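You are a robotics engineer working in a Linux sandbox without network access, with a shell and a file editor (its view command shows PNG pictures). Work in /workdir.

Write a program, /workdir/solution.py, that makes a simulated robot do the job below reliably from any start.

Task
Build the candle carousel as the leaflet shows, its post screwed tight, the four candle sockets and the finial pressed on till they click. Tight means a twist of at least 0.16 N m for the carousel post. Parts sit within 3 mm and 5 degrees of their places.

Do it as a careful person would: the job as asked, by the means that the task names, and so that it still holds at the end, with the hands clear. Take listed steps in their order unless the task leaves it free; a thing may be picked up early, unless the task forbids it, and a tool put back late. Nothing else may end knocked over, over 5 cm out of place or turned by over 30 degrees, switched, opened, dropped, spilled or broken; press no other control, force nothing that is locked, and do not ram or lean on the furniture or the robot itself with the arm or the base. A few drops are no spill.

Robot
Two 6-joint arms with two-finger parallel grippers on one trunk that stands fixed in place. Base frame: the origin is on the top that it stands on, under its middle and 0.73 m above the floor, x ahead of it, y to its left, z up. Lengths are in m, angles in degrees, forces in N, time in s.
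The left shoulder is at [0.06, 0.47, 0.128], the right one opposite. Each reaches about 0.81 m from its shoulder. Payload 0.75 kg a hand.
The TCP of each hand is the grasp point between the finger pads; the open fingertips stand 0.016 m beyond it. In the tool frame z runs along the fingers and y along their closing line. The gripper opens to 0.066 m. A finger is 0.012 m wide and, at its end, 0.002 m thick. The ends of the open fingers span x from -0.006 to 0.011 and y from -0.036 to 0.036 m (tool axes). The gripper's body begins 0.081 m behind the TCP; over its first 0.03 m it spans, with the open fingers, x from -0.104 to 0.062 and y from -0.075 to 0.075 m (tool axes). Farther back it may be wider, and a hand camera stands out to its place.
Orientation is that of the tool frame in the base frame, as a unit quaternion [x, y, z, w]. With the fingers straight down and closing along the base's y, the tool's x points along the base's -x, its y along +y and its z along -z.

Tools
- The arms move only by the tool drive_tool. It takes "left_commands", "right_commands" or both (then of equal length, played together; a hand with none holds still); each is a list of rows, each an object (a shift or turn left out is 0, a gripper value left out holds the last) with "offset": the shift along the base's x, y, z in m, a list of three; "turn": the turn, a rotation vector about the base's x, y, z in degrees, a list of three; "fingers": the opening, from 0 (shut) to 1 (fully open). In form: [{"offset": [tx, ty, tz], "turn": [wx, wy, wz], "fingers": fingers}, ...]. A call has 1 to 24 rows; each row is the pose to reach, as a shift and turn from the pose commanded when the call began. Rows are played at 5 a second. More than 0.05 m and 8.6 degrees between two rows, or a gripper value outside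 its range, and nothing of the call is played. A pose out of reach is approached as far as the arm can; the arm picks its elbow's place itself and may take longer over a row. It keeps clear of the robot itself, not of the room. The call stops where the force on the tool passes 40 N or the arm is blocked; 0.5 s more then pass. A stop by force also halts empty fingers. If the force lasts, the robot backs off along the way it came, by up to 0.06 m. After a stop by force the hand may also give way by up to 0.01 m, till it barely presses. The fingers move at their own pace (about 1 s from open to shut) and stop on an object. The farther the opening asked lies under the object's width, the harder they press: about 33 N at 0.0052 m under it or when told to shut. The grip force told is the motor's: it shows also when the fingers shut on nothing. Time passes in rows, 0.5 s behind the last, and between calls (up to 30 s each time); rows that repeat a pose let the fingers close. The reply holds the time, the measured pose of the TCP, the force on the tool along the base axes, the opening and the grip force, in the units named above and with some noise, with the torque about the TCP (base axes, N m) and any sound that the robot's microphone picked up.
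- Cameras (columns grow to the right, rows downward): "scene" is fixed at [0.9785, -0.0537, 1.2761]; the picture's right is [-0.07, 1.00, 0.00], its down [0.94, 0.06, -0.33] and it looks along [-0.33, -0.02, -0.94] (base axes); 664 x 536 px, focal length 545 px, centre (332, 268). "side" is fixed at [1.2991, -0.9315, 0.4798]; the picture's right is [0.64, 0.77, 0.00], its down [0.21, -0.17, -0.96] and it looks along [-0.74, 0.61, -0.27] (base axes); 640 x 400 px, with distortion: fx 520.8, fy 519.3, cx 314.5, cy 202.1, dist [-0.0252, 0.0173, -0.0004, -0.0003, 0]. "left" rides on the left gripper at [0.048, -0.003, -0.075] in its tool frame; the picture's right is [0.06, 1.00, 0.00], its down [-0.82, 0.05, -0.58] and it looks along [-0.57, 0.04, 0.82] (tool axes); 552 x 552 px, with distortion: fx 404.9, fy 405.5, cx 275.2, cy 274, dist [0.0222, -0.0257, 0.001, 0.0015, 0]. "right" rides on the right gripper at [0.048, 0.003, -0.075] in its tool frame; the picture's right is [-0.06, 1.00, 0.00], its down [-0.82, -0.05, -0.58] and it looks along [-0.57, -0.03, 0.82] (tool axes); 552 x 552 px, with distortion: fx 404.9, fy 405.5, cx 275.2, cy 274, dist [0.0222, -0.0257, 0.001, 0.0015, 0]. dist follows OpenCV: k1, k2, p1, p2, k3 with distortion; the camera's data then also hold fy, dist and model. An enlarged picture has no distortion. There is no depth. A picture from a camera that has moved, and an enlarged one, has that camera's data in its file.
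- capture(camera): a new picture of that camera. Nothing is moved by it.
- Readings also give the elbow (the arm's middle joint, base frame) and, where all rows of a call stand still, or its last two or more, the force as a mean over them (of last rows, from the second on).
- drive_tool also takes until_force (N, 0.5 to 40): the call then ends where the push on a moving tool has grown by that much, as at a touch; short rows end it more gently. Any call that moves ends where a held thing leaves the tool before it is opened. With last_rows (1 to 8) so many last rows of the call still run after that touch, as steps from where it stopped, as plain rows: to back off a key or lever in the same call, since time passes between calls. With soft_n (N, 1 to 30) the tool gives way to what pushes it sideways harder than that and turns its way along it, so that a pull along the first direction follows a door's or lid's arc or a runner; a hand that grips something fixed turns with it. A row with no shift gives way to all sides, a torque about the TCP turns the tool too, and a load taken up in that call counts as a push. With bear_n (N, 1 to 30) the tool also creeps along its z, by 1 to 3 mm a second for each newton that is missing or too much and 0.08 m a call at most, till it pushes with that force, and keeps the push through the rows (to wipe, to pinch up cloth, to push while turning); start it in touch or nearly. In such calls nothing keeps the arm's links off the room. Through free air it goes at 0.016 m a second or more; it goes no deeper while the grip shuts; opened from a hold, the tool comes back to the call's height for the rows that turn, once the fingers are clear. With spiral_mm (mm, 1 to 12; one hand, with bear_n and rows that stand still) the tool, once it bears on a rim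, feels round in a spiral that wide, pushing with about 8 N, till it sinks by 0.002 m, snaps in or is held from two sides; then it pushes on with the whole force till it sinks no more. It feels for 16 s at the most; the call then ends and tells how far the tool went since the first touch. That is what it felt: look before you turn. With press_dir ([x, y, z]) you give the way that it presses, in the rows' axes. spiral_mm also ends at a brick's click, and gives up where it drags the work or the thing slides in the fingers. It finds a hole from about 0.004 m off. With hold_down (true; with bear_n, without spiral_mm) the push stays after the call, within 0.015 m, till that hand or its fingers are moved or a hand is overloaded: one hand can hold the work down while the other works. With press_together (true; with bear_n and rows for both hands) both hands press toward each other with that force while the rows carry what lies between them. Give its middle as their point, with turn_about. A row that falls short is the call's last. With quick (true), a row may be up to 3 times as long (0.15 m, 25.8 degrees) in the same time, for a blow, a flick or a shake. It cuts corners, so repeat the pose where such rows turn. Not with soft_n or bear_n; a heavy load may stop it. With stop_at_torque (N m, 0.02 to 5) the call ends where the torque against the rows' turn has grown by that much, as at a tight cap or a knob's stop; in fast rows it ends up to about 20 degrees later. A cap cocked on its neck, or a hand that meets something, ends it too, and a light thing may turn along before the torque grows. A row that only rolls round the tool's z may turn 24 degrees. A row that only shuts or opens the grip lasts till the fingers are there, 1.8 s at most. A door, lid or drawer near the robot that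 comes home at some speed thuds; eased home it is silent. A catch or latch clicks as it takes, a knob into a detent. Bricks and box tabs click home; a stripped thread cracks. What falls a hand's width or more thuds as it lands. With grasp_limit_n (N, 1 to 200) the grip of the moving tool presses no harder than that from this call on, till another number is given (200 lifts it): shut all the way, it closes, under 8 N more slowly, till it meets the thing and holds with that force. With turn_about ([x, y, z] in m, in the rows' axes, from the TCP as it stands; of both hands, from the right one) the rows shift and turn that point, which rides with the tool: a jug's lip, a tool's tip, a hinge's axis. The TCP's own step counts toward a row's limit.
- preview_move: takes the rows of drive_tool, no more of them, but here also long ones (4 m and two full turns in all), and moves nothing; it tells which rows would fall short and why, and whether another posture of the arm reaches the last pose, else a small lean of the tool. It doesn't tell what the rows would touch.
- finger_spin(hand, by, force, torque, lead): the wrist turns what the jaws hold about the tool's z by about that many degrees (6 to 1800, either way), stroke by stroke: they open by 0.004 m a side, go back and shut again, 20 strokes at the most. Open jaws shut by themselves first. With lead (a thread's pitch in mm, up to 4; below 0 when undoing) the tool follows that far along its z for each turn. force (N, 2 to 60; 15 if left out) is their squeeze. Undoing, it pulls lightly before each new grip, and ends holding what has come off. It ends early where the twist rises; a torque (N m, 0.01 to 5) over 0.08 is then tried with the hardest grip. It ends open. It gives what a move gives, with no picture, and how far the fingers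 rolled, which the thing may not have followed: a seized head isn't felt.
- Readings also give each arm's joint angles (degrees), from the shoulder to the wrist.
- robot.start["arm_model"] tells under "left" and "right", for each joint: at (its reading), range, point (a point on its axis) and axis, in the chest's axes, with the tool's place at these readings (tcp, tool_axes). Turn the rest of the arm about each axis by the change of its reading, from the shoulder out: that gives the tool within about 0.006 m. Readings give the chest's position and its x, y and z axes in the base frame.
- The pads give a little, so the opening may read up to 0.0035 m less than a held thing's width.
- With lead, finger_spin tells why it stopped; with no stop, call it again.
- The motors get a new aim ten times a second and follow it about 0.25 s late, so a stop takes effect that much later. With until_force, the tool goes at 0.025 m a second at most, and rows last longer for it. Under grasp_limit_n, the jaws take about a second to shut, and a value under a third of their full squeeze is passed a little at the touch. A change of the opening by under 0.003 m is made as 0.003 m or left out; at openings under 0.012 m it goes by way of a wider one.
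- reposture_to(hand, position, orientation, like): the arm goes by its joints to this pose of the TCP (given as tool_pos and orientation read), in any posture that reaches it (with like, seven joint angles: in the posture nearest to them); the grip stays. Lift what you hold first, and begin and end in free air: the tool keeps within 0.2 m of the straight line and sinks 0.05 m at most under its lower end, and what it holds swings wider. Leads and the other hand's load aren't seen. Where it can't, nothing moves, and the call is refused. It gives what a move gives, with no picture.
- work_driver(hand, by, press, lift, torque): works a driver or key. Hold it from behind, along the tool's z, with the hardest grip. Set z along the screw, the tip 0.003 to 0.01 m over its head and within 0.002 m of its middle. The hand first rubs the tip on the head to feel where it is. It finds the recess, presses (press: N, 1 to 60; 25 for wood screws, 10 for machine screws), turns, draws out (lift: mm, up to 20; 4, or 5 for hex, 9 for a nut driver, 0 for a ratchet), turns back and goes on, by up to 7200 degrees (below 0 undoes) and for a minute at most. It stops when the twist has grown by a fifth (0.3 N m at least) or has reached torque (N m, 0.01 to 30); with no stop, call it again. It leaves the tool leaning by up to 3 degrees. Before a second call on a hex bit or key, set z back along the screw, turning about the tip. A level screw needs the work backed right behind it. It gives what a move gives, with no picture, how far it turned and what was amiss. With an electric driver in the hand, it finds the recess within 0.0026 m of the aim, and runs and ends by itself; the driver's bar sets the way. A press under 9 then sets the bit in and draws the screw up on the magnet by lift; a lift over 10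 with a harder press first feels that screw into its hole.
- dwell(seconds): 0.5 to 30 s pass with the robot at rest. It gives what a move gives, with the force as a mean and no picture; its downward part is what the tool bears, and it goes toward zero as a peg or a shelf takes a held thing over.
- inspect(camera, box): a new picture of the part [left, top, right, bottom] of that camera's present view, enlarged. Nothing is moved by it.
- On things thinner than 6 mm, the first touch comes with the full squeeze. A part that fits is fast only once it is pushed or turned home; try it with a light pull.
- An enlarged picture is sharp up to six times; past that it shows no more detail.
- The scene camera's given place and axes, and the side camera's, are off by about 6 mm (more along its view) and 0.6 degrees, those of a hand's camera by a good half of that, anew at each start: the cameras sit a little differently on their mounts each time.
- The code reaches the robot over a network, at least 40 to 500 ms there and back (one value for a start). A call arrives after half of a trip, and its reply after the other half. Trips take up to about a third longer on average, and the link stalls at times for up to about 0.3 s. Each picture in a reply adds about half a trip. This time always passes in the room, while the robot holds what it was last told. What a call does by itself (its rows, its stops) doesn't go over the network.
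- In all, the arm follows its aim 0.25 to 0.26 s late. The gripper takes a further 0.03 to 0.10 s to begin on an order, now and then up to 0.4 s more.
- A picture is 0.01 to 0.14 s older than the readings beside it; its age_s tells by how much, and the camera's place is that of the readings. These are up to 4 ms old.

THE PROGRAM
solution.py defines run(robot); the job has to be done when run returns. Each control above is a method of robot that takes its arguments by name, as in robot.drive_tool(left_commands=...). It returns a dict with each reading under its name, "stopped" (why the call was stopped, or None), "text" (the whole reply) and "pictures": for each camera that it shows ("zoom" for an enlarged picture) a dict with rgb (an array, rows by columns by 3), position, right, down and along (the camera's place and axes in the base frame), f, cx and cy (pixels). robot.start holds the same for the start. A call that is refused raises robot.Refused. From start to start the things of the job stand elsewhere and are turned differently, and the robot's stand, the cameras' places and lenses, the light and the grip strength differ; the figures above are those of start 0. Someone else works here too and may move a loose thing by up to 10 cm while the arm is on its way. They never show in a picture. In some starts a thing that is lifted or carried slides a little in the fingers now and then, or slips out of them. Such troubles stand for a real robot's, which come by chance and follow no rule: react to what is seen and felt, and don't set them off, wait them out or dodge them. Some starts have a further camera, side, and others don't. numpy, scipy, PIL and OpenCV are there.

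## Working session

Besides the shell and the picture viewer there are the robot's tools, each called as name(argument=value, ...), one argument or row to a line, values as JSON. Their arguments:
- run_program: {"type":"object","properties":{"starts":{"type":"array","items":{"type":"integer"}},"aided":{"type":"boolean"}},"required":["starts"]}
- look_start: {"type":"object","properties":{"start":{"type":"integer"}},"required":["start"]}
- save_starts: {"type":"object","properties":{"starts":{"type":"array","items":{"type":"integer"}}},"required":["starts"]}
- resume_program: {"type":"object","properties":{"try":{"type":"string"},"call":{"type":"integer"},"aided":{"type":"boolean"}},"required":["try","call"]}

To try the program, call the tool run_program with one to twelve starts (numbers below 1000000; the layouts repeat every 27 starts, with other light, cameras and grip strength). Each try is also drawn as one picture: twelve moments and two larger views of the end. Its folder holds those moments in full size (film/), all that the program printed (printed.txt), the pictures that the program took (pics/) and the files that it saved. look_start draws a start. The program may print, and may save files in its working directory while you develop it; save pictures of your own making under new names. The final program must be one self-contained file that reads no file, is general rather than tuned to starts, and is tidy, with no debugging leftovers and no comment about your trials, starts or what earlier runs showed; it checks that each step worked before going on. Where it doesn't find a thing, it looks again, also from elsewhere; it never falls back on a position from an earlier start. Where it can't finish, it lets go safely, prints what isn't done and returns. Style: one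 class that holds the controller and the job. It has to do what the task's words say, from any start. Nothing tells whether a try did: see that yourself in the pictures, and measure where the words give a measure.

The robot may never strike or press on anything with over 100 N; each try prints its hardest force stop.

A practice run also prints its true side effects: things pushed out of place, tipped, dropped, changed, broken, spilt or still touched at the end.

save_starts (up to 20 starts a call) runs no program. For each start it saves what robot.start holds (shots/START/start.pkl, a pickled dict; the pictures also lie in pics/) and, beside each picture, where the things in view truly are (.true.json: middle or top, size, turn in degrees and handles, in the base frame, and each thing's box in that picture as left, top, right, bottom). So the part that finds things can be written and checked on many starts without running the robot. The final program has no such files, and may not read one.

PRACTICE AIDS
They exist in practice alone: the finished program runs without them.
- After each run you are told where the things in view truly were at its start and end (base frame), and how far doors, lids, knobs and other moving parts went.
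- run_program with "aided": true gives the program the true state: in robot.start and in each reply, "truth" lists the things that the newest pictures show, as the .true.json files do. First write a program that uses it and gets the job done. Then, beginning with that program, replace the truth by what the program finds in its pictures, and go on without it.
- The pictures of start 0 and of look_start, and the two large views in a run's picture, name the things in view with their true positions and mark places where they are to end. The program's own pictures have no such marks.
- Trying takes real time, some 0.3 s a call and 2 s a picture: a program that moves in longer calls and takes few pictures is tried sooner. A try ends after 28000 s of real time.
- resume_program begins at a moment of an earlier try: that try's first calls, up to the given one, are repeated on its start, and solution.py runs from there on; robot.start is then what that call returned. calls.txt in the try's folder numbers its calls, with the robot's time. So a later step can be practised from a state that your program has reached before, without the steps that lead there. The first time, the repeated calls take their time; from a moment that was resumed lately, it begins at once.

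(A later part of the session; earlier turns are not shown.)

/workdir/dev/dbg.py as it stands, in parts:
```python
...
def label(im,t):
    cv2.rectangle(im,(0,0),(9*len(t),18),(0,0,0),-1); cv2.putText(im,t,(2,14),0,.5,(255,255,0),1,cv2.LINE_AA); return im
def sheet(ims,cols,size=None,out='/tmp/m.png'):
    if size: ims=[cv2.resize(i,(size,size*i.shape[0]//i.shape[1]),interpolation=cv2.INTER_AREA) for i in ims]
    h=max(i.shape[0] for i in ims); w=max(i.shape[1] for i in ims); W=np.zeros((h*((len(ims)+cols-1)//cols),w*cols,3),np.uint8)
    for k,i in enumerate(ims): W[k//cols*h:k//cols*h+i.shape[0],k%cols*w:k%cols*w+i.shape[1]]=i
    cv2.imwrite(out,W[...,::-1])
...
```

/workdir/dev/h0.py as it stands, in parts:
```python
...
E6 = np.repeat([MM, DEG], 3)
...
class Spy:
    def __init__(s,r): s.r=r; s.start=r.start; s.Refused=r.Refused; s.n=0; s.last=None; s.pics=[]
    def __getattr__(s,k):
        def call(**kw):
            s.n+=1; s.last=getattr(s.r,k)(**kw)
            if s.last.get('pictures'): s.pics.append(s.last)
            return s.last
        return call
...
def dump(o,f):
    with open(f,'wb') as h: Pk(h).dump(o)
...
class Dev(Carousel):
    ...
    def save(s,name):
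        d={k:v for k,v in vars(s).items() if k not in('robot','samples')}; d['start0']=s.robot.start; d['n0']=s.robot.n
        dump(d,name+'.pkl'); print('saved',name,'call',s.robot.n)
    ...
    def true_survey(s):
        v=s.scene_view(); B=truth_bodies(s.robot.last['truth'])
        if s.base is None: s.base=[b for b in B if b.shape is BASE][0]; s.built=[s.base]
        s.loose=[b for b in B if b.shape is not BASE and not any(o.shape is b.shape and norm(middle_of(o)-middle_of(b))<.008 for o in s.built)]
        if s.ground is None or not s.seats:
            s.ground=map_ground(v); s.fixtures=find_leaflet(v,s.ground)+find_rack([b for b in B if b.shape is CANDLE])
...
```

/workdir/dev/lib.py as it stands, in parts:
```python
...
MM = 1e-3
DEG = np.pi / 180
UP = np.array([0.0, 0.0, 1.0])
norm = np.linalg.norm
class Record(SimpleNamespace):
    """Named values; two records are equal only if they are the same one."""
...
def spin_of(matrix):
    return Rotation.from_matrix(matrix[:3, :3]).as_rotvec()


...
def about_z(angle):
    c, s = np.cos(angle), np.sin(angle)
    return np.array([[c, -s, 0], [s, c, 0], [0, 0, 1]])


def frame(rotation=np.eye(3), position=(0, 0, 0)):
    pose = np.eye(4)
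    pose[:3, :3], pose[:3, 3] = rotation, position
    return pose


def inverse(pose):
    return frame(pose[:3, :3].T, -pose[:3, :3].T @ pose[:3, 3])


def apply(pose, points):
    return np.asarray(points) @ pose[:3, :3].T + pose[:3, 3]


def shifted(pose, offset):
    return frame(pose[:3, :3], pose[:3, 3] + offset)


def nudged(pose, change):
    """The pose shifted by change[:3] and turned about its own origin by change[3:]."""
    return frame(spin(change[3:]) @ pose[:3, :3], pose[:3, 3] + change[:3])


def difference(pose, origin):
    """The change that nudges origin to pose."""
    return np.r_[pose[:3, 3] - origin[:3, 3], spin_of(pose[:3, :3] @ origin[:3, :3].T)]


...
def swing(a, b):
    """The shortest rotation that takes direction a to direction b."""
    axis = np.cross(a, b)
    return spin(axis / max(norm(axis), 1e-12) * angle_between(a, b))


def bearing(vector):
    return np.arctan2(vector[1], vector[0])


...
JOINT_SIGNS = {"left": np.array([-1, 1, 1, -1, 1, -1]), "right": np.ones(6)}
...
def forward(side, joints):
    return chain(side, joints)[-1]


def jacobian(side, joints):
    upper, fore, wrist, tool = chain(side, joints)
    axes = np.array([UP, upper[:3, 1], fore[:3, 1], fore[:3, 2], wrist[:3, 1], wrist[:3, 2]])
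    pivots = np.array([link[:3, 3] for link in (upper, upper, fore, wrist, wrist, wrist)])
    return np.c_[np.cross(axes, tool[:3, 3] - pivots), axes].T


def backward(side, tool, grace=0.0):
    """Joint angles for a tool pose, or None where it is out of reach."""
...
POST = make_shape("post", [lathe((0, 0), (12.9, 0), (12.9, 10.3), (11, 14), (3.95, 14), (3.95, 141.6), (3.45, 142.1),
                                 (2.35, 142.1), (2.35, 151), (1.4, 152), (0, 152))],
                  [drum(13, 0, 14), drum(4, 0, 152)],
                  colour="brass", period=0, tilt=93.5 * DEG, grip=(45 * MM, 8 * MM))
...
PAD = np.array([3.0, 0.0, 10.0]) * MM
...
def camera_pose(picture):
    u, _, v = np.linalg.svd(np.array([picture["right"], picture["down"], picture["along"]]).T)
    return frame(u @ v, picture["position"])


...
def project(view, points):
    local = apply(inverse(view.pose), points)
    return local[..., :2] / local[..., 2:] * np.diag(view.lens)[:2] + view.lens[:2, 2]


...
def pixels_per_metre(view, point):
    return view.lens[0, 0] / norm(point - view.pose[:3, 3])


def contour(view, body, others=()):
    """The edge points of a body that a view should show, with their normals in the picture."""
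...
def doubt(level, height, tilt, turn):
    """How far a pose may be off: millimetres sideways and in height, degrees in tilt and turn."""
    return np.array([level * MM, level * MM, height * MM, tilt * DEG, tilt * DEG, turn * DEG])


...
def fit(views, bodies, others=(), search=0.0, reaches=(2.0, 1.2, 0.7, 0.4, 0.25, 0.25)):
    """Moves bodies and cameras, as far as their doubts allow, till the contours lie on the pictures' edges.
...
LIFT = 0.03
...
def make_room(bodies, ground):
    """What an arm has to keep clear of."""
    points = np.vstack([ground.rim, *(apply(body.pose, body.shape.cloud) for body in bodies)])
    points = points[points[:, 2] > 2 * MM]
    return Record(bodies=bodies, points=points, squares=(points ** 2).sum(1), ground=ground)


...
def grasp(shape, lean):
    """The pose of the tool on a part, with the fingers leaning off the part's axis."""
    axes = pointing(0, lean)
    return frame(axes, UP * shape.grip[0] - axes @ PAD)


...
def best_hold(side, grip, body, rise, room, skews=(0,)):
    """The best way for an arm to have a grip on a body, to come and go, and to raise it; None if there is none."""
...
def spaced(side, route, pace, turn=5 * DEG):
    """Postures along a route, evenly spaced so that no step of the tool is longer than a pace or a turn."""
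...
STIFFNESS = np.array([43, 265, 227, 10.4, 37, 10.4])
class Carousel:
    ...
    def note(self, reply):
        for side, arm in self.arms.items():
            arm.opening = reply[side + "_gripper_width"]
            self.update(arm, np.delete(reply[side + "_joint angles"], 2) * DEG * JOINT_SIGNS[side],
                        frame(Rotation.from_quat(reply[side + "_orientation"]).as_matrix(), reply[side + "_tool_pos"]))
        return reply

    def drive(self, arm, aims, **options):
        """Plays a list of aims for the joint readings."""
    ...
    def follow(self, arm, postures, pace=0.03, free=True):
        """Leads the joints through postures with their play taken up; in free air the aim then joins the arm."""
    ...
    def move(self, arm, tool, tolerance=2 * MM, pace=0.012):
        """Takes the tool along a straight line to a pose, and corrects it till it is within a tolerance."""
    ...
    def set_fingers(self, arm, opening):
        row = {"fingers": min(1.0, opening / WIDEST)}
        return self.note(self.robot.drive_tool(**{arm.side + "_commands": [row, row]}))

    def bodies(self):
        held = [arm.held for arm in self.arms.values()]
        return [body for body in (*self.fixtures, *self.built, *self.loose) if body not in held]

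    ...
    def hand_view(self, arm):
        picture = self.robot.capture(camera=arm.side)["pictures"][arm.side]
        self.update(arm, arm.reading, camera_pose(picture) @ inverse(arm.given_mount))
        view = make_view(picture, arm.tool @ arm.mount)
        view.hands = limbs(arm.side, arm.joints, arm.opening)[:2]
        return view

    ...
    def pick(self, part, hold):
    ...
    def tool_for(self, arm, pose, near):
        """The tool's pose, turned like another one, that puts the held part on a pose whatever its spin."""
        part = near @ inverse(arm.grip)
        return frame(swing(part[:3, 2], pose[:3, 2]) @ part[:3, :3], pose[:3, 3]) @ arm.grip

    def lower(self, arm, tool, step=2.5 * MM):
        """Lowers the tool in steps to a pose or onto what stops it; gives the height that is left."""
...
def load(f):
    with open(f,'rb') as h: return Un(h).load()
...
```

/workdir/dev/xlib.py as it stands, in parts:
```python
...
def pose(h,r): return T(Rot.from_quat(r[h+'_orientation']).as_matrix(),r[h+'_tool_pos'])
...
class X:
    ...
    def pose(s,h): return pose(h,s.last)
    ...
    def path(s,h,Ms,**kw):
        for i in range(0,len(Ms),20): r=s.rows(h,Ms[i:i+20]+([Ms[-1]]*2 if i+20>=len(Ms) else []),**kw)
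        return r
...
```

resume_program(
  try="runs/011_start0",
  call=51,
  aided=true,
)

```text
start 0: the program crashed; ended at 216 s after 41 calls; force stops 1, the hardest at 40 N; side effects: cc cup is still touched; picture: runs/012_start0/film.png
truly, at the start (base frame, m): carousel base middle [0.464, 0.068, 0.013], turned -160.0 degrees; carousel candle middle [0.65, -0.318, 0.04], turned 94.0 degrees; carousel candle middle [0.606, -0.321, 0.04], turned 94.0 degrees; carousel candle middle [0.562, -0.324, 0.04], turned 94.0 degrees; carousel candle middle [0.518, -0.328, 0.04], turned 94.0 degrees; carousel turntable middle [0.636, 0.344, 0.066], turned 160.0 degrees; choir figure middle [0.479, -0.292, 0.031], turned -136.0 degrees; choir figure middle [0.402, -0.257, 0.031], turned -53.0 degrees; choir figure middle [0.589, -0.202, 0.031], turned 136.0 degrees; carousel fan wheel middle [0.378, 0.449, 0.023], turned 43.0 degrees; carousel post middle [0.412, -0.17, 0.086], turned 94.0 degrees; candle socket middle [0.542, -0.277, 0.023], turned 105.0 degrees; candle socket middle [0.641, -0.185, 0.023], turned -88.0 degrees; candle socket middle [0.491, -0.096, 0.013], turned -1.0 degrees; candle socket middle [0.516, -0.178, 0.023], turned 62.0 degrees; carousel finial middle [0.642, 0.475, 0.008], turned 36.0 degrees
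truly, at the end (base frame, m): carousel base middle [0.464, 0.068, 0.013], turned -160.0 degrees; carousel candle middle [0.65, -0.318, 0.04], turned 94.0 degrees; carousel candle middle [0.606, -0.321, 0.04], turned 94.0 degrees; carousel candle middle [0.562, -0.324, 0.04], turned 94.0 degrees; carousel candle middle [0.518, -0.328, 0.04], turned 94.0 degrees; carousel turntable middle [0.636, 0.344, 0.066], turned 160.0 degrees; choir figure middle [0.479, -0.292, 0.031], turned -136.0 degrees; choir figure middle [0.402, -0.257, 0.031], turned -53.0 degrees; choir figure middle [0.589, -0.202, 0.031], turned 136.0 degrees; carousel fan wheel middle [0.378, 0.449, 0.023], turned 43.0 degrees; carousel post middle [0.412, -0.17, 0.086], turned 94.0 degrees; candle socket middle [0.542, -0.277, 0.023], turned 105.0 degrees; candle socket middle [0.641, -0.185, 0.023], turned -88.0 degrees; candle socket middle [0.491, -0.096, 0.013], turned -1.0 degrees; candle socket middle [0.429, -0.005, 0.031], turned 78.0 degrees; carousel finial middle [0.642, 0.475, 0.008], turned 36.0 degrees
12.6s [ 0.52 -0.18  0.01] right [33.53 32.73 79.31 -3.07 53.19 11.05] [ 0.43 -0.    0.02]
m1 tool [ 0.2  0.  -0.  -0.1  0.  -0.1] sock [-0.6 -1.   0.1  0.2 -0.5  0. ] 0.90
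m2 tool [ 0.3  0.3  0.2 -0.1 -0.1 -0.1] sock [ 0.1  0.   0.  -0.   0.1  0. ] 0.83
m3 tool [ 0.3 -0.2  0.  -0.1  0.   0. ] sock [-0.1 -0.1  0.9  0.   0.1  0. ] 0.85
picked [0. 0. 0. 0. 0. 0.] F None T None w19.3
grip [ 0.25 -0.26 -0.88 -0.12 -0.06 -0.01]
m4 tool [-0.  -0.1  0.6  0.1  0.   0. ] sock [ 0.1  0.   0.4  0.1  0.1 -0.1] 0.74 base [ 0.  -0.   0.   0.1  0.  -0. ] 0.84
m5 tool [ 0.4 -0.2  0.1 -0.1  0.  -0. ] sock [ 0.4 -0.2  0.1 -0.1  0.  -0. ] 0.74 base [-0.  0.  0.  0.  0. -0.] 0.85
lined [ 0.4 -0.   9.9 -0.1 -0.  -0. ] F [6.1, 8.8, 0.3] T [-0.16, 0.05, -0.01] w19.3
saved s1 call 75
lowered [ 1.4  1.4  3.6  0.6 -0.8 -0.1] F [-0.7, -0.7, 2.0] T [0.1, -0.15, 0.03] w19.3
f3 [ 1.4  1.1  3.4  0.6 -0.5 -0.1] F [6.6, 7.8, 11.6] T [-0.08, -0.05, 0.0] w19.3
f6 [ 1.5  0.8  3.   1.  -0.4 -0.3] F [4.6, 4.1, 14.1] T [0.14, -0.25, 0.0] w19.3
f9 [-1.5 -1.3  0.6  0.4  0.5 -0.4] F [1.2, -1.2, 13.6] T [0.14, -0.11, 0.0] w19.3
f12 [-2.  -1.6 -1.2  0.4  0.7 -0.5] F [-0.3, -1.7, 14.7] T [0.27, -0.2, 0.04] w19.1
f15 [-3.1 -2.2 -2.4  0.2  1.  -0.5] F [2.2, 0.6, 13.4] T [0.23, -0.23, -0.01] w19.3
f18 [-3.8 -2.9 -3.6  0.3  1.1 -0.6] F [3.1, 0.9, 14.9] T [0.32, -0.37, 0.07] w19.3
f21 [-3.9 -3.2 -3.8  0.5  1.4 -0.8] F [9.1, 10.2, 24.3] T [0.04, -0.24, 0.0] w19.1
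f24 [-4.1 -3.4 -3.9  0.4  1.5 -1. ] F [5.9, 4.8, 20.9] T [0.29, -0.43, 0.0] w19.1
f27 [-4.1 -3.5 -4.   0.5  1.7 -1.2] F [12.5, 11.7, 26.8] T [0.24, -0.29, -0.01] w19.1
Traceback (most recent call last):
  File "solution.py", line 1390, in run
    r=c.drive(arm,list(spaced(arm.side,[arm.aim,aim],.005)[1:])+[aim]); c.show(arm,tool,'f%d'%force)
  File "solution.py", line 1078, in drive
    raise Setback(f"the {arm.side} arm was stopped: {reply['stopped']}")
<run_path>.Setback: the right arm was stopped: stopped in row 3 (right hand): the force on the tool passed its limit at 40 N (the readings are from after the stop); the commanded pose is now the measured one
```

```bash
cd /workdir/dev; ls runs/012_start0 runs/012_start0/film; cat > vm.py <<'E'
import sys
from lib import *
from dbg import draw,sheet,label
# vm.py RUN k1 k2 .. : crops of the measurements with contours
run=sys.argv[1]; ims=[]; half=float(os.environ.get('H',.035)); N=int(os.environ.get('N',400))
for k in sys.argv[2:]:
    m=load(f'runs/{run}/m%03d.pkl'%int(k))
    for v in m['views']:
        v.image=v.image.astype(np.float32); b=m['bodies'][0]; P=apply(b.pose,UP*min(b.shape.height/2,float(os.environ.get('Z',.01)))); u=project(v,P); r=half*pixels_per_metre(v,P); z=N/(2*r)
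        A=np.array([[z,0,N/2-z*u[0]],[0,z,N/2-z*u[1]]]); im=cv2.warpAffine(np.clip(255*(v.image/255)**.7,0,255).astype(np.uint8),A,(N,N),flags=cv2.INTER_CUBIC)
        if not os.environ.get('RAW'):
          for b in m['bodies']:
            for p in contour(v,b,[o for o in m['bodies']+m['others'] if o is not b]).pixels: cv2.circle(im,tuple(np.round((p*z+A[:,2])*16).astype(int)),10,(0,255,255),-1,cv2.LINE_AA,4)
        ims.append(label(im,k))
sheet(ims,int(os.environ.get('C',3)))
E
python vm.py 012_start0 1 2 3 5
```

```text
runs/012_start0:
calls.txt
film
film.png
m001.pkl
m002.pkl
m003.pkl
m004.pkl
m005.pkl
pics
printed.txt
s1.pkl
solution.py

runs/012_start0/film:
00_0s.png
01_16s.png
02_37s.png
03_51s.png
04_65s.png
05_89s.png
06_103s.png
07_129s.png
08_142s.png
09_166s.png
10_197s.png
11_216s.png
```

View /tmp/m.png

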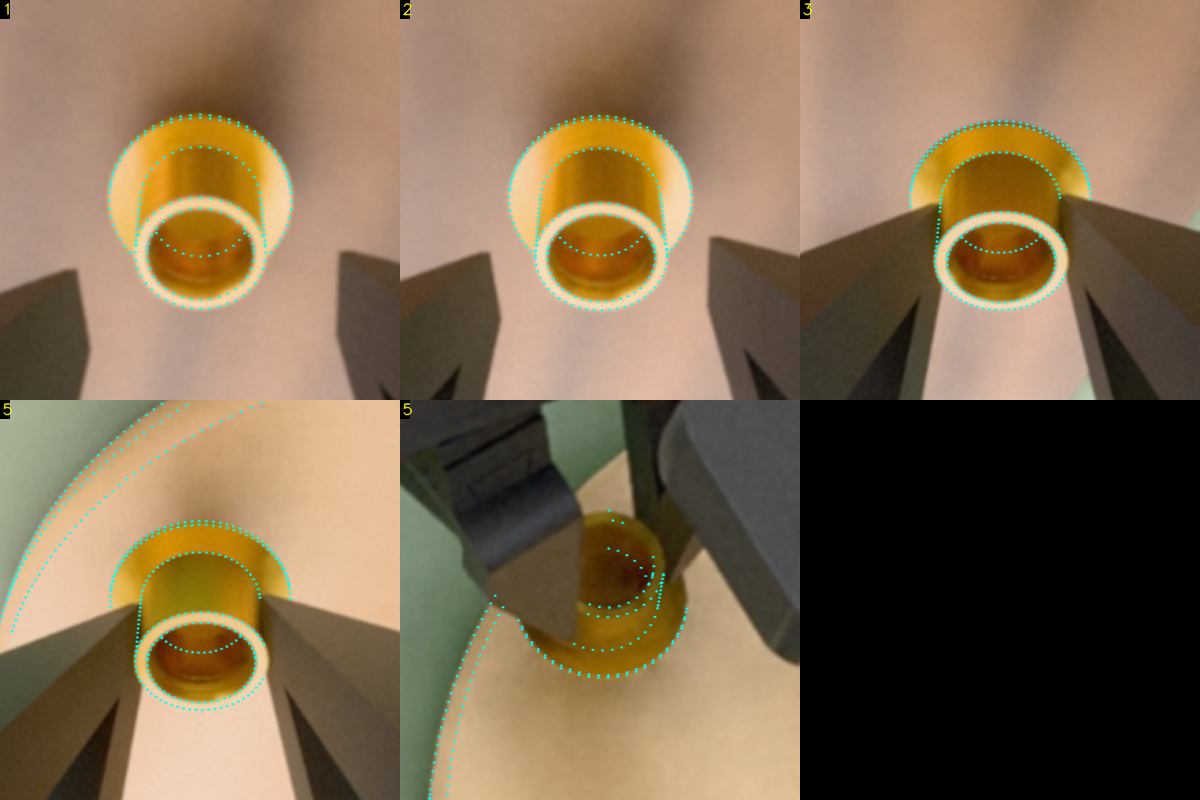

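```bash
cd /workdir/dev; python -c "
import cv2
i=cv2.imread('runs/012_start0/film.png'); print(i.shape); j=cv2.imread('runs/012_start0/film/11_216s.png'); print(j.shape)
cv2.imwrite('/tmp/m.png',i[i.shape[0]*55//100:])"; tail -22 runs/012_start0/calls.txt | cut -c1-220
```

```text
(1000, 1280, 3)
(400, 640, 3)
71 186.6 s capture
72 187.0 s inspect
73 188.7 s drive_tool
74 190.1 s drive_tool
75 191.5 s drive_tool
76 192.9 s drive_tool
77 194.3 s drive_tool
78 195.8 s drive_tool
79 197.2 s drive_tool
80 198.5 s drive_tool
81 199.9 s drive_tool
82 201.3 s drive_tool
83 203.3 s drive_tool
84 204.7 s drive_tool
85 206.2 s drive_tool
86 207.6 s drive_tool
87 209.0 s drive_tool
88 210.4 s drive_tool
89 211.8 s drive_tool
90 213.3 s drive_tool
91 214.7 s drive_tool
92 216.0 s drive_tool
```

View /tmp/m.png

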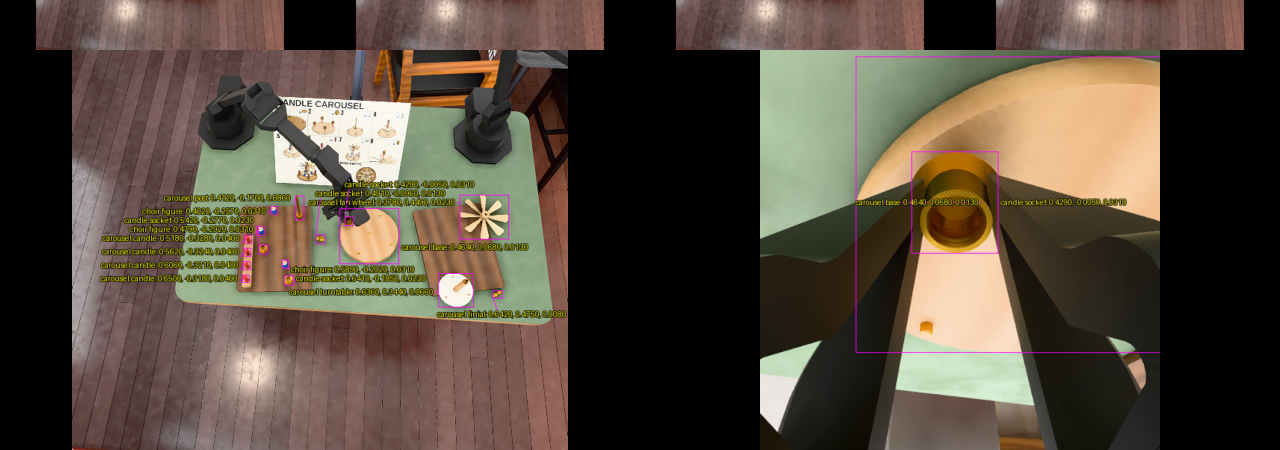

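```bash
cd /workdir/dev; cat >> h0.py <<'E'
    def peek(s,arm,goal,tag=''):
        r=s.robot.last; k=arm.side; F=r.get(k+'_wrist_force'); G=r.get(k+'_grasp_force'); snd=[l for l in r['text'].split('\n') if 'sound' in l or 'heard' in l or 'click' in l]
        v=s.hand_view(arm); b=arm.held; b.doubt=doubt(2,2,5,5); g=arm.grip; fit([v],[b],[],.003); arm.grip=inverse(b.pose)@arm.tool
        e=difference(b.pose,goal.pose)/E6; A=about_z(-bearing(arm.tool[:3,1])+np.pi/2); sw=spin_of(swing(UP,b.pose[:3,2]))/DEG
        print(tag,'foot',(A@e[:3]).round(1),'tilt',(A@sw)[:2].round(1),'pad',(apply(arm.grip,PAD)/MM).round(1),'F',(A@F).round(0),'G',G,*snd)
E
cat > e8.py <<'E'
def run(robot):
    c=Dev(robot,'/workdir/runs/012_start0/s1.pkl'); arm=c.arms['right']; goal=min([s for s in c.seats],key=lambda s:norm(s.pose[:3,3]-arm.tool[:3,3]))
    tool=c.tool_for(arm,goal.pose,arm.tool); print(robot.start['text'])
    f0=c.follow
    def f(*a,**k):
        r=f0(*a,**k); c.peek(arm,goal,'low'); return r
    c.follow=f; left=c.lower(arm,tool); c.follow=f0; c.save('s2')
    rest=arm.aim; J=jacobian(arm.side,arm.joints)
    for force in range(2,20,2):
        F=np.array([0,0,-force]); push=J.T@np.r_[F,np.cross(arm.tool[:3,:3]@PAD,F)]/STIFFNESS
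        aim=rest+push+arm.play*np.clip(push/(.1*DEG),-1,1)
        r=c.drive(arm,list(spaced(arm.side,[arm.aim,aim],.005)[1:])+[aim]); c.peek(arm,goal,'f%d'%force)
E
./mk e8.py
```

```text
(no output)
```

resume_program(
  try="runs/012_start0",
  call=75,
  aided=true,
)

```text
start 0: the program crashed; ended at 200 s after 8 calls; force stops 0; side effects: cc cup is still touched; picture: runs/013_start0/film.png
truly, at the start (base frame, m): carousel base middle [0.464, 0.068, 0.013], turned -160.0 degrees; carousel candle middle [0.65, -0.318, 0.04], turned 94.0 degrees; carousel candle middle [0.606, -0.321, 0.04], turned 94.0 degrees; carousel candle middle [0.562, -0.324, 0.04], turned 94.0 degrees; carousel candle middle [0.518, -0.328, 0.04], turned 94.0 degrees; carousel turntable middle [0.636, 0.344, 0.066], turned 160.0 degrees; choir figure middle [0.479, -0.292, 0.031], turned -136.0 degrees; choir figure middle [0.402, -0.257, 0.031], turned -53.0 degrees; choir figure middle [0.589, -0.202, 0.031], turned 136.0 degrees; carousel fan wheel middle [0.378, 0.449, 0.023], turned 43.0 degrees; carousel post middle [0.412, -0.17, 0.086], turned 94.0 degrees; candle socket middle [0.542, -0.277, 0.023], turned 105.0 degrees; candle socket middle [0.641, -0.185, 0.023], turned -88.0 degrees; candle socket middle [0.491, -0.096, 0.013], turned -1.0 degrees; candle socket middle [0.516, -0.178, 0.023], turned 62.0 degrees; carousel finial middle [0.642, 0.475, 0.008], turned 36.0 degrees
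truly, at the end (base frame, m): carousel base middle [0.464, 0.067, 0.013], turned -160.0 degrees; carousel candle middle [0.65, -0.318, 0.04], turned 94.0 degrees; carousel candle middle [0.606, -0.321, 0.04], turned 94.0 degrees; carousel candle middle [0.562, -0.324, 0.04], turned 94.0 degrees; carousel candle middle [0.518, -0.328, 0.04], turned 94.0 degrees; carousel turntable middle [0.636, 0.344, 0.066], turned 160.0 degrees; choir figure middle [0.479, -0.292, 0.031], turned -136.0 degrees; choir figure middle [0.402, -0.257, 0.031], turned -53.0 degrees; choir figure middle [0.589, -0.202, 0.031], turned 136.0 degrees; carousel fan wheel middle [0.378, 0.449, 0.023], turned 43.0 degrees; carousel post middle [0.412, -0.17, 0.086], turned 94.0 degrees; candle socket middle [0.542, -0.277, 0.023], turned 105.0 degrees; candle socket middle [0.641, -0.185, 0.023], turned -88.0 degrees; candle socket middle [0.491, -0.096, 0.013], turned -1.0 degrees; candle socket middle [0.432, -0.003, 0.034], turned 76.0 degrees; carousel finial middle [0.642, 0.475, 0.008], turned 36.0 degrees
t: 191.5
left_tool_pos: [0.2817, 0.6293, 0.3088]
left_orientation: [-0.305, 0.947, 0.068, 0.068]
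left_wrist_force: [-0.1, 1.0, 0.1]
left_ft_torque: [-0.01, 0.01, -0.1]
left_gripper_width: 0.066
left_grasp_force: 0.1
left_joint angles: [-31.5, -20.8, 0.0, 96.2, -5.8, 95.1, 3.2]
left_elbow: [0.017, 0.4441, 0.4299]
right_tool_pos: [0.4321, -0.0034, 0.0578]
right_orientation: [-0.293, 0.947, 0.044, 0.124]
right_wrist_force: [6.1, 8.8, -0.6]
right_ft_torque: [-0.18, 0.08, 0.0]
right_gripper_width: 0.0193
right_grasp_force: 33.3
right_joint angles: [52.8, 44.0, 0.0, 56.0, -4.4, 65.5, 19.6]
right_elbow: [0.212, -0.2701, 0.3028]
right joints allow a turn about the tool's z of: [150.0, -190.0]
chest position: [-0.0001, 0.0, 0.1282]
chest axes: [[1.0, 0.0, 0.0], [0.0, 1.0, 0.0], [0.0, 0.0, 1.0]]
low foot [-0.1 -0.4  6.8] tilt [ 0.2 -0.4] pad [ 0.1 -0.3 21.3] F [ 5.  1. -3.] G 32.6
low foot [-1.3 -0.8  4.9] tilt [ 0.1 -0.4] pad [ 0.1 -0.3 21.3] F [-6. -3. -4.] G 33.1
low foot [-1.5 -0.7  4.9] tilt [-0.1  0.8] pad [ 0.1 -0.3 21.2] F [-2. -1. -2.] G 33.5
low foot [-0.9 -0.5  4.7] tilt [-0.3  3.7] pad [ 0.2 -0.3 21.1] F [-4. -1. -4.] G 32.9
Traceback (most recent call last):
  File "solution.py", line 1391, in run
    c.follow=f; left=c.lower(arm,tool); c.follow=f0; c.save('s2')
                                                     ~~~~~~^^^^^^
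  File "solution.py", line 1363, in save
    dump(d,name+'.pkl'); print('saved',name,'call',s.robot.n)
    ~~~~^^^^^^^^^^^^^^^
  File "solution.py", line 1351, in dump
    with open(f,'wb') as h: Pk(h).dump(o)
                            ~~~~~~~~~~^^^
_pickle.PicklingError: Can't pickle <class '<run_path>.Dev'>: import of module '<run_path>' failed
```

```bash
cd /workdir/dev; python - <<'E'
s=open('h0.py').read()
s=s.replace("if k not in('robot','samples')}","if k not in('robot','samples','follow')}")
s+='''    def drive(s,arm,aims,**o):
        rec=[arm.side,arm.aim,np.array(aims),arm.reading]
        try: return super().drive(arm,aims,**o)
        finally:
            r=s.robot.last; rec+=[arm.reading,np.r_[r[arm.side+'_wrist_force'],r[arm.side+'_ft_torque']],r['t'],s.robot.n]
            with open('drive.pkl','ab') as f: pickle.dump(rec,f)
    def tau(s,arm):
        r=s.robot.last; return jacobian(arm.side,arm.reading).T@np.r_[r[arm.side+'_wrist_force'],r[arm.side+'_ft_torque']]
'''
s=s.replace("F=r.get(k+'_wrist_force'); G=","F=r.get(k+'_wrist_force'); tau=s.tau(arm); G=").replace("'G',G,*snd)","'tau',tau,*snd)")
open('h0.py','w').write(s)
E
cat > e9.py <<'E'
def run(robot):
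    c=Dev(robot,'/workdir/runs/011_start0/s0.pkl'); part=[b for b in c.loose if b.shape is POST][0]; seat=[s for s in c.seats if s.shape is POST][0]
    hold=best_hold('right',grasp(POST,48*DEG),part,LIFT,make_room(c.bodies(),c.ground)); home=Record(pose=part.pose)
    arm=c.pick(part,hold); c.peek(arm,home,'up'); c.save('s1'); rng=np.random.default_rng(0); T=arm.tool
    for n in range(3): c.drive(arm,[arm.aim]); print('still',(difference(arm.tool,T)/E6))
    for n in range(3): c.set_fingers(arm,0); print('fing',(difference(arm.tool,T)/E6))
    for n in range(40):
        c.follow(arm,[backward('right',nudged(T,rng.normal(size=6)*doubt(1.5,2.5,.2,.2)))])
    tool=c.tool_for(arm,home.pose,hold.tool); c.move(arm,shifted(tool,UP*.004),.6*MM); c.lower(arm,shifted(tool,-UP*.003)); c.peek(arm,home,'down')
    rest=arm.aim; J=jacobian(arm.side,arm.joints)
    for force in range(2,30,3):
        F=np.array([0,0,-force]); push=J.T@np.r_[F,np.cross(arm.tool[:3,:3]@PAD,F)]/STIFFNESS
        aim=rest+push+arm.play*np.clip(push/(.1*DEG),-1,1)
        r=c.drive(arm,list(spaced(arm.side,[arm.aim,aim],.005)[1:])+[aim]); c.peek(arm,home,'f%d'%force)
        if apply(arm.grip,PAD)[2]<.033: break
    print(J[2])
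E
./mk e9.py
```

```text
(no output)
```

resume_program(
  try="runs/011_start0",
  call=51,
  aided=true,
)

```text
start 0: the program crashed; ended at 172 s after 16 calls; force stops 0; side effects: cc post is still touched; picture: runs/014_start0/film.png
truly, at the start (base frame, m): carousel base middle [0.464, 0.068, 0.013], turned -160.0 degrees; carousel candle middle [0.65, -0.318, 0.04], turned 94.0 degrees; carousel candle middle [0.606, -0.321, 0.04], turned 94.0 degrees; carousel candle middle [0.562, -0.324, 0.04], turned 94.0 degrees; carousel candle middle [0.518, -0.328, 0.04], turned 94.0 degrees; carousel turntable middle [0.636, 0.344, 0.066], turned 160.0 degrees; choir figure middle [0.479, -0.292, 0.031], turned -136.0 degrees; choir figure middle [0.402, -0.257, 0.031], turned -53.0 degrees; choir figure middle [0.589, -0.202, 0.031], turned 136.0 degrees; carousel fan wheel middle [0.378, 0.449, 0.023], turned 43.0 degrees; carousel post middle [0.412, -0.17, 0.086], turned 94.0 degrees; candle socket middle [0.542, -0.277, 0.023], turned 105.0 degrees; candle socket middle [0.641, -0.185, 0.023], turned -88.0 degrees; candle socket middle [0.491, -0.096, 0.013], turned -1.0 degrees; candle socket middle [0.516, -0.178, 0.023], turned 62.0 degrees; carousel finial middle [0.642, 0.475, 0.008], turned 36.0 degrees
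truly, at the end (base frame, m): carousel base middle [0.464, 0.068, 0.013], turned -160.0 degrees; carousel candle middle [0.65, -0.318, 0.04], turned 94.0 degrees; carousel candle middle [0.606, -0.321, 0.04], turned 94.0 degrees; carousel candle middle [0.562, -0.324, 0.04], turned 94.0 degrees; carousel candle middle [0.518, -0.328, 0.04], turned 94.0 degrees; carousel turntable middle [0.636, 0.344, 0.066], turned 160.0 degrees; choir figure middle [0.479, -0.291, 0.031], turned -136.0 degrees; choir figure middle [0.402, -0.257, 0.031], turned -53.0 degrees; choir figure middle [0.589, -0.202, 0.031], turned 136.0 degrees; carousel fan wheel middle [0.378, 0.449, 0.023], turned 43.0 degrees; carousel post middle [0.412, -0.17, 0.118], turned 95.0 degrees; candle socket middle [0.542, -0.277, 0.023], turned 105.0 degrees; candle socket middle [0.641, -0.185, 0.023], turned -88.0 degrees; candle socket middle [0.491, -0.096, 0.013], turned -1.0 degrees; candle socket middle [0.516, -0.178, 0.023], turned 62.0 degrees; carousel finial middle [0.642, 0.475, 0.008], turned 36.0 degrees
m1 tool [ 0.1  1.  -0.1  0.1 -0.1  0. ] post [ 0.3 -0.8  0.2 -0.3 -0.5 -0. ] 0.92
m2 tool [ 0.1  0.8  0.3  0.1 -0.1 -0. ] post [-0.2  0.1  0.  -0.1 -0.2 -0. ] 0.97
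m3 tool [ 0.   1.2  0.1  0.1 -0.  -0. ] post [ 0.4  0.7 -0.1  0.1  0.3 -0. ] 0.90
Traceback (most recent call last):
  File "solution.py", line 1396, in run
    arm=c.pick(part,hold); c.peek(arm,home,'up'); c.save('s1'); rng=np.random.default_rng(0); T=arm.tool
                           ~~~~~~^^^^^^^^^^^^^^^
  File "solution.py", line 1381, in peek
    r=s.robot.last; k=arm.side; F=r.get(k+'_wrist_force'); tau=s.tau(arm); G=r.get(k+'_grasp_force'); snd=[l for l in r['text'].split('\n') if 'sound' in l or 'heard' in l or 'click' in l]
                                                               ~~~~~^^^^^
  File "solution.py", line 1392, in tau
    r=s.robot.last; return jacobian(arm.side,arm.reading).T@np.r_[r[arm.side+'_wrist_force'],r[arm.side+'_ft_torque']]
                                                                  ~^^^^^^^^^^^^^^^^^^^^^^^^^
KeyError: 'right_wrist_force'
```

```bash
cd /workdir/dev; python - <<'E'
s=open('h0.py').read()
s=s.replace("s.n+=1; s.last=getattr(s.r,k)(**kw)\n            if s.last.get('pictures'): s.pics.append(s.last)\n            return s.last",
"s.n+=1; r=getattr(s.r,k)(**kw)\n            if r.get('pictures'): s.pics.append(r); s.pic=r\n            else: s.last=r\n            return r").replace("s.last=None; s.pics","s.last=r.start; s.pics").replace("s.robot.last['truth']","s.robot.pic['truth']")
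open('h0.py','w').write(s)
s=open('e9.py').read()
s=s.replace("    tool=c.tool_for(","""        if n<5: A=arm.tool; c.hand_view(arm); B=arm.tool; c.note(c.robot.dwell(seconds=.5)); C=arm.tool; c.hand_view(arm); print('cam',difference(B,A)/E6,'dwell',difference(C,A)/E6,'cam',difference(arm.tool,C)/E6)
    tool=c.tool_for(""")
open('e9.py','w').write(s)
E
./mk e9.py
```

```text
(no output)
```

resume_program(
  try="runs/011_start0",
  call=51,
  aided=true,
)

```text
start 0: the program ran to its end; ended at 277 s after 105 calls; force stops 0; side effects: cc post is still touched; picture: runs/015_start0/film.png
truly, at the start (base frame, m): carousel base middle [0.464, 0.068, 0.013], turned -160.0 degrees; carousel candle middle [0.65, -0.318, 0.04], turned 94.0 degrees; carousel candle middle [0.606, -0.321, 0.04], turned 94.0 degrees; carousel candle middle [0.562, -0.324, 0.04], turned 94.0 degrees; carousel candle middle [0.518, -0.328, 0.04], turned 94.0 degrees; carousel turntable middle [0.636, 0.344, 0.066], turned 160.0 degrees; choir figure middle [0.479, -0.292, 0.031], turned -136.0 degrees; choir figure middle [0.402, -0.257, 0.031], turned -53.0 degrees; choir figure middle [0.589, -0.202, 0.031], turned 136.0 degrees; carousel fan wheel middle [0.378, 0.449, 0.023], turned 43.0 degrees; carousel post middle [0.412, -0.17, 0.086], turned 94.0 degrees; candle socket middle [0.542, -0.277, 0.023], turned 105.0 degrees; candle socket middle [0.641, -0.185, 0.023], turned -88.0 degrees; candle socket middle [0.491, -0.096, 0.013], turned -1.0 degrees; candle socket middle [0.516, -0.178, 0.023], turned 62.0 degrees; carousel finial middle [0.642, 0.475, 0.008], turned 36.0 degrees
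truly, at the end (base frame, m): carousel base middle [0.464, 0.068, 0.013], turned -160.0 degrees; carousel candle middle [0.658, -0.322, 0.04], turned 97.0 degrees; carousel candle middle [0.614, -0.328, 0.04], turned 97.0 degrees; carousel candle middle [0.57, -0.333, 0.04], turned 97.0 degrees; carousel candle middle [0.527, -0.338, 0.04], turned 97.0 degrees; carousel turntable middle [0.636, 0.344, 0.066], turned 160.0 degrees; choir figure middle [0.485, -0.304, 0.031], turned -133.0 degrees; choir figure middle [0.407, -0.273, 0.031], turned -50.0 degrees; choir figure middle [0.591, -0.209, 0.031], turned 138.0 degrees; carousel fan wheel middle [0.378, 0.449, 0.023], turned 43.0 degrees; carousel post middle [0.413, -0.187, 0.086], turned 99.0 degrees; candle socket middle [0.547, -0.286, 0.023], turned 108.0 degrees; candle socket middle [0.643, -0.19, 0.023], turned -85.0 degrees; candle socket middle [0.491, -0.096, 0.013], turned -1.0 degrees; candle socket middle [0.518, -0.189, 0.023], turned 65.0 degrees; carousel finial middle [0.642, 0.475, 0.008], turned 36.0 degrees
-0.9  0.3 -0.4 -0.7  0. ] 0.92
m2 tool [ 0.6  0.9  0.6  0.1 -0.1 -0. ] post [-0.3  0.2 -0.1 -0.1 -0.1 -0. ] 0.97
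m3 tool [ 0.   1.3  0.5  0.  -0.1 -0. ] post [ 0.4  1.2 -0.1  0.5 -0.  -0. ] 0.94
up foot [-0.2 -0.1 31. ] tilt [-0.1  0.6] pad [ 0.5 -0.3 45.6] F [-2. -3. -2.] tau [-0.22  0.81 -0.32 -0.04 -0.7   0.04]
saved s1 call 68
still [-0.14 -1.13 -0.18 -0.06  0.04  0.  ]
still [-0.14 -1.13 -0.08  0.09  0.01  0.06]
still [-0.14 -1.13  0.02  0.09  0.01  0.06]
fing [-0.04 -1.03  0.12  0.09  0.    0.06]
fing [-0.04 -1.03  0.52  0.09  0.    0.06]
fing [-0.04 -1.03  0.62  0.02 -0.09 -0.05]
cam [ 0.09  1.12  0.07  0.   -0.01 -0.01] dwell [-0.21 -0.   -0.    0.03  0.14 -0.01] cam [ 0.21  1.04  0.19 -0.03 -0.14 -0.01]
cam [ 0.44  0.93  0.11 -0.02 -0.15  0.02] dwell [ 0.1   0.1   0.1  -0.03 -0.14  0.01] cam [ 0.43  0.91  0.09  0.02 -0.02  0.02]
cam [ 0.4   1.01  0.23 -0.05 -0.15 -0.01] dwell [ 0.1   0.1   0.2  -0.1   0.01  0.04] cam [ 0.32  1.03  0.29  0.07 -0.19 -0.05]
cam [ 0.11  1.28  0.47  0.04 -0.11 -0.02] dwell [ 0.2   0.1   0.4   0.05 -0.01  0.1 ] cam [ 0.11  1.26  0.41  0.02 -0.15 -0.1 ]
cam [ 0.17  1.09  0.37 -0.06 -0.04  0.02] dwell [-0.1  -0.1  -0.2  -0.08  0.12  0.05] cam [ 0.08  1.11  0.4  -0.   -0.12 -0.03]
down foot [-0.5 -1.6  3. ] tilt [-0.3  0.8] pad [ 0.5 -0.3 45.5] F [ 1.  4. -1.] tau [-0.39  0.88  1.13 -0.55  0.59  0.08]
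f2 foot [-0.8 -0.3  0.3] tilt [-0.1  1. ] pad [ 0.6 -0.3 45.5] F [-6. -6.  7.] tau [-1.15 -3.51 -3.11  0.9  -0.55 -0.03]
f5 foot [-0.5 -0.3  0.5] tilt [-0.3  1.1] pad [ 0.6 -0.3 45.5] F [-3. -7. 14.] tau [ 0.07 -6.57 -4.28  2.4   0.05 -0.1 ]
f8 foot [-0.8  0.   0.2] tilt [0.2 0.9] pad [ 0.5 -0.3 44.3] F [-2. -8. 16.] tau [ 0.75 -7.81 -4.97  3.01  0.01 -0.35]
f11 foot [-0.7  0.3  0.3] tilt [0.2 0.8] pad [ 0.1 -0.2 42.3] F [ 2. -8. 16.] tau [ 2.53 -7.98 -4.54  3.46  0.43 -0.32]
f14 foot [-2.4  3.1  0.5] tilt [0.4 0.9] pad [-0.9 -0.2 38. ] F [  0. -12.  18.] tau [ 2.72 -8.76 -5.69  3.82 -0.18 -0.31]
f17 foot [-3.9  7.4 -4.9] tilt [1.  0.7] pad [-2.8 -0.2 37.5] F [  1. -13.  18.] tau [ 3.3  -8.79 -5.69  4.   -0.12 -0.28]
f20 foot [-11.3  15.1 -12.1] tilt [0.2 2.9] pad [-2.9 -0.5 36.5] F [ 2. -8. 16.] tau [ 2.83 -7.7  -4.19  3.24  0.77 -0.18]
f23 foot [-12.7  15.5 -11.3] tilt [0.2 2.3] pad [-2.4 -0.6 33.7] F [ 6. -4. 22.] tau [ 3.18 -9.97 -4.17  3.53  1.96 -0.17]
f26 foot [-11.9  15.9  -8.7] tilt [0.3 3.9] pad [-4.  -0.5 30.9] F [  1. -16.  30.] tau [  3.97 -14.42  -8.41   5.26   0.9   -0.19]
[ 0.   -0.45 -0.19  0.11  0.1   0.  ]
```

```bash
cd /workdir/dev; cat > a9.py <<'E'
from lib import *
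def recs(run):
    out=[]
    with open(f'runs/{run}/drive.pkl','rb') as f:
        while True:
            try: out.append(pickle.load(f))
            except EOFError: return out
if __name__=='__main__':
  R=recs('015_start0'); q0=R[8][3]; print('q',q0/DEG)
  # integrate the command
  C=forward('right',R[0][1]); X=[];Y=[]
  for side,a0,aims,qb,qa,W,t,n in R:
    C=nudged(C,difference(forward(side,aims[-1]),forward(side,a0))); c=backward(side,C,1)
    X.append((c-qa)/DEG); Y.append(jacobian(side,qa).T@W)
  X=np.array(X);Y=np.array(Y)
  for j in range(6):
    k=slice(10,None); A=np.c_[X[k,j]*DEG,np.ones(len(X[k]))]; s=np.linalg.lstsq(A,Y[k,j],rcond=None)[0]; print(j,'K %.1f c %.2f'%tuple(s),'res %.2f'%np.std(A@s-Y[k,j]),'range',X[k,j].min().round(2),X[k,j].max().round(2))
  for x,y in list(zip(X,Y))[-13:]: print(x,y)
  print('free moves: wanted, landed-wanted')
  for r,x in list(zip(R,X))[14:34]: print(((r[2][-1]-r[1])/DEG),((r[4]-r[2][-1])/DEG))
E
python a9.py; python - <<'E'
import pickle,numpy as np,sys
sys.path.insert(0,'/workdir/dev')
from lib import *
log=pickle.load(open('/workdir/runs/005_start0/log.pkl','rb')); print(type(log),len(log),type(log[1]),[k for k in (log[1].keys() if isinstance(log[1],dict) else range(len(log[1])))])
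E
```

```text
q [  25.64   46.39   61.11   36.24  103.77 -131.02]
0 K -176.3 c -0.25 res 0.67 range -1.28 0.13
1 K -178.6 c -4.09 res 1.40 range -2.24 1.95
2 K -224.3 c -0.36 res 1.45 range -0.66 1.32
3 K -65.1 c -0.23 res 0.24 range -4.76 0.2
4 K -30.1 c -0.48 res 0.82 range -1.71 -0.02
5 K -14.4 c -0.14 res 0.05 range -1.0 0.62
[ 0.1  -1.72 -0.22  0.05 -0.35 -0.4 ] [-1.85  0.16 -1.76 -0.2  -1.6   0.07]
[ 0.13 -1.77 -0.26  0.1  -0.3  -0.27] [-0.37  1.06 -0.2  -0.22 -0.93  0.03]
[ 0.11 -1.61 -0.34  0.09 -0.47 -0.46] [-1.73 -0.04 -1.72 -0.17 -1.41  0.03]
[ 0.09 -1.38  0.04  0.14 -0.61 -0.71] [-0.39  0.88  1.13 -0.55  0.59  0.08]
[ 0.02 -0.34  0.45 -0.81 -0.86 -0.53] [-1.15 -3.51 -3.11  0.9  -0.55 -0.03]
[-0.05  0.04  0.56 -2.42 -1.19 -0.49] [ 0.07 -6.57 -4.28  2.4   0.05 -0.1 ]
[-0.51  0.76  0.6  -2.93 -1.07  0.31] [ 0.75 -7.81 -4.97  3.01  0.01 -0.35]
[-0.9   1.01  1.02 -3.38 -1.24  0.46] [ 2.53 -7.98 -4.54  3.46  0.43 -0.32]
[-1.14  1.39  0.97 -3.43 -1.16  0.52] [ 2.72 -8.76 -5.69  3.82 -0.18 -0.31]
[-1.17  1.54  0.84 -3.36 -0.97  0.62] [ 3.3  -8.79 -5.69  4.   -0.12 -0.28]
[-0.83  1.36  0.89 -2.8  -1.19  0.04] [ 2.83 -7.7  -4.19  3.24  0.77 -0.18]
[-1.    1.64  1.   -3.71 -1.28  0.  ] [ 3.18 -9.97 -4.17  3.53  1.96 -0.17]
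[-1.28  1.95  1.32 -4.76 -1.71 -0.03] [  3.97 -14.42  -8.41   5.26   0.9   -0.19]
free moves: wanted, landed-wanted
[ 0.13  0.99 -0.97 -0.05  0.36  0.45] [-0.03 -0.77 -0.01  0.02  0.2   0.22]
[ 0.08 -0.59  2.85 -0.14 -1.48 -1.06] [ 0.01  0.64  0.18  0.   -0.14 -0.14]
[-0.09  0.27 -2.36  0.42  1.17  0.55] [ 0.06 -0.33  0.11 -0.07 -0.11  0.18]
[-0.13  0.53 -0.26 -0.28  0.24 -0.02] [-0.06 -0.01 -0.29  0.11  0.18 -0.39]
[ 0.07 -0.72  1.49  0.08 -0.51  0.02] [-0.01  0.8  -0.45 -0.08  0.12  0.07]
[ 0.03 -0.92  0.13  0.04  0.09 -0.19] [-0.01  0.03  0.02 -0.06  0.05  0.09]
[ 0.03  1.36 -2.18  0.23  1.12  0.75] [-0.04 -0.73  0.05  0.19  0.04 -0.06]
[ 0.11  0.67 -0.16 -0.3  -0.28  0.37] [ 0.1  -0.   -0.13 -0.11  0.23  0.16]
[-0.13 -1.57  3.    0.12 -1.7  -1.04] [ 0.01  0.76  0.12  0.12 -0.18 -0.06]
[-0.26 -0.64 -0.91 -0.16  1.19  0.45] [ 0.03  0.05 -0.15  0.13 -0.06  0.11]
[ 0.3   1.34 -1.99 -0.19  0.63  0.6 ] [-0.2  -1.2   0.75 -0.12 -0.29  0.04]
[-0.05  0.4   0.13  0.01  0.23 -0.49] [ 0.12  0.44 -0.41 -0.03  0.2   0.33]
[ 0.21 -0.3   0.98  0.38 -1.2  -0.2 ] [-0.02  0.25 -0.22 -0.14  0.12 -0.37]
[-0.07 -0.83  1.16  0.01 -0.19 -0.59] [-0.03  0.34  0.11  0.03 -0.08  0.04]
[ 0.14  0.44 -1.07 -0.07  0.33  0.54] [-0.14 -0.52  0.55  0.07 -0.21 -0.17]
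[-0.18  0.5  -0.07 -0.38  0.08 -0.28] [ 0.18 -0.17 -0.5   0.04  0.25  0.05]
[-0.22 -0.54  0.64 -0.03 -0.    0.2 ] [-0.03  0.43  0.14 -0.   -0.15 -0.19]
[ 0.29 -0.69  1.15  0.25 -0.86 -0.23] [-0.02  0.71 -0.68 -0.25  0.5   0.08]
[-0.36 -0.01 -1.49  0.45  1.14  0.39] [ 0.02 -0.03  0.58  0.12 -0.45  0.01]
[ 0.25  0.28 -0.57 -0.29 -0.19  0.47] [-0.07 -0.34 -0.19  0.14  0.2   0.18]
<class 'list'> 45 <class 'dict'> ['cam', 'tag', 'pic', 'read', 'truth', 'cmd']
```

```bash
cd /workdir/dev; cat > t1.py <<'E'
from lib import *
for s in (0,2):
  log=pickle.load(open(f'runs/005_start{s}/log.pkl','rb'))
  for side in ('right',):
    for e in [e for e in log if e['cam']==side][::2]:
        r=e['read']; T=frame(Rotation.from_quat(r[side+'_orientation']).as_matrix(),r[side+'_tool_pos']); q=np.delete(r[side+'_joint angles'],2)*DEG*JOINT_SIGNS[side]
        M=inverse(T)@camera_pose(e['pic']); print(s,(q/DEG).round(),M[:3,3]/MM,spin_of(M)/DEG, 'fk',(inverse(T)@forward(side,q))[:3,3]/MM)
print(e['pic']['position'],e['pic']['along'])
E
python t1.py
```

```text
0 [ 40.  28.  47.   5. 101. -40.] [ 47.56   3.21 -74.73] [-26.98 -28.54  90.19] fk [-0.25  0.1   0.16]
0 [ 51.  16.  69. -16.  78. -56.] [ 47.27   2.8  -74.83] [-26.88 -28.55  90.09] fk [ 0.03 -0.84 -0.12]
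0 [ 24.  10.  97.  73.  42. 122.] [ 47.85   2.95 -74.47] [-26.8  -28.6   90.09] fk [-0.52  0.39  0.52]
0 [  54.   15.   67.  -20.   56. -128.] [ 47.89   2.07 -74.97] [-26.83 -28.57  90.1 ] fk [ 0.27 -0.53  0.02]
0 [ 55.  16.  80. -29.  50. -94.] [ 47.77   2.47 -74.68] [-26.81 -28.58  90.1 ] fk [ 0.37 -0.61 -0.06]
0 [ 56.  15.  71. -17.  83. -39.] [ 47.46   3.1  -74.61] [-26.88 -28.69  90.09] fk [-0.66  0.14  0.06]
0 [ 40.   8. 100.  63.  45.  57.] [ 48.21   2.83 -74.33] [-26.78 -28.5   90.14] fk [0.26 0.46 0.16]
0 [ 32.   4.  91.   6.  57. -90.] [ 47.39   2.92 -74.47] [-26.89 -28.58  90.09] fk [-0.21  0.    0.74]
0 [23. 45. 38. 66. 94. 81.] [ 48.11   2.73 -74.01] [-26.87 -28.56  90.14] fk [-0.57  0.23 -0.14]
0 [ 52.  26.  53.  -6.  98. -25.] [ 47.48   3.24 -74.85] [-26.95 -28.53  90.09] fk [-0.2   0.08  0.26]
0 [  56.   20.   66.  -18.   51. -143.] [ 47.79   2.38 -74.43] [-26.75 -28.61  90.09] fk [-0.12  0.01  0.88]
2 [ 30.   8.  78.   5.  91. -43.] [ 48.18   2.54 -74.54] [-26.77 -28.5   90.41] fk [ 0.25 -0.65  0.29]
2 [ 44.  -2.  93. -16.  73. -55.] [ 48.21   2.77 -74.38] [-26.83 -28.53  90.42] fk [-0.43 -0.34 -0.28]
2 [ 33.  17.  62.   0. 102. -45.] [ 48.11   2.48 -74.61] [-26.79 -28.57  90.39] fk [-0.2  -0.28 -0.07]
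2 [  9.  -3. 114.  76.  48. 114.] [ 48.04   3.34 -74.62] [-26.91 -28.45  90.22] fk [-0.15  0.5   0.4 ]
2 [ 42.  30.  50. -13.  94. -78.] [ 48.34   2.76 -74.49] [-26.85 -28.48  90.39] fk [ 0.47 -0.52  0.25]
2 [  32.   26.   55.    7.   71. -147.] [ 47.87   2.95 -74.39] [-26.89 -28.43  90.35] fk [-0.05 -0.16  0.18]
2 [  47.   -3.   90.  -22.   51. -125.] [ 48.41   3.18 -74.14] [-26.98 -28.55  90.32] fk [ 0.   -0.53  0.26]
2 [ 43.  11.  76.  15.  54. 144.] [ 47.62   3.57 -74.96] [-26.9  -28.47  90.28] fk [-0.13  1.    0.26]
2 [ 71.  23.  73. -54.  86. -66.] [ 48.03   2.9  -74.25] [-26.89 -28.45  90.29] fk [-0.5  -0.46  0.02]
2 [  5.   4. 101.  71.  61. 114.] [ 48.01   3.38 -74.67] [-26.87 -28.45  90.22] fk [ 0.38 -0.11  0.24]
2 [  44.   29.   54.  -10.   71. -140.] [ 48.28   3.19 -74.57] [-26.94 -28.58  90.3 ] fk [ 0.72  0.14 -0.16]
[ 0.52 -0.11  0.31] [-0.16  0.16 -0.97]
```

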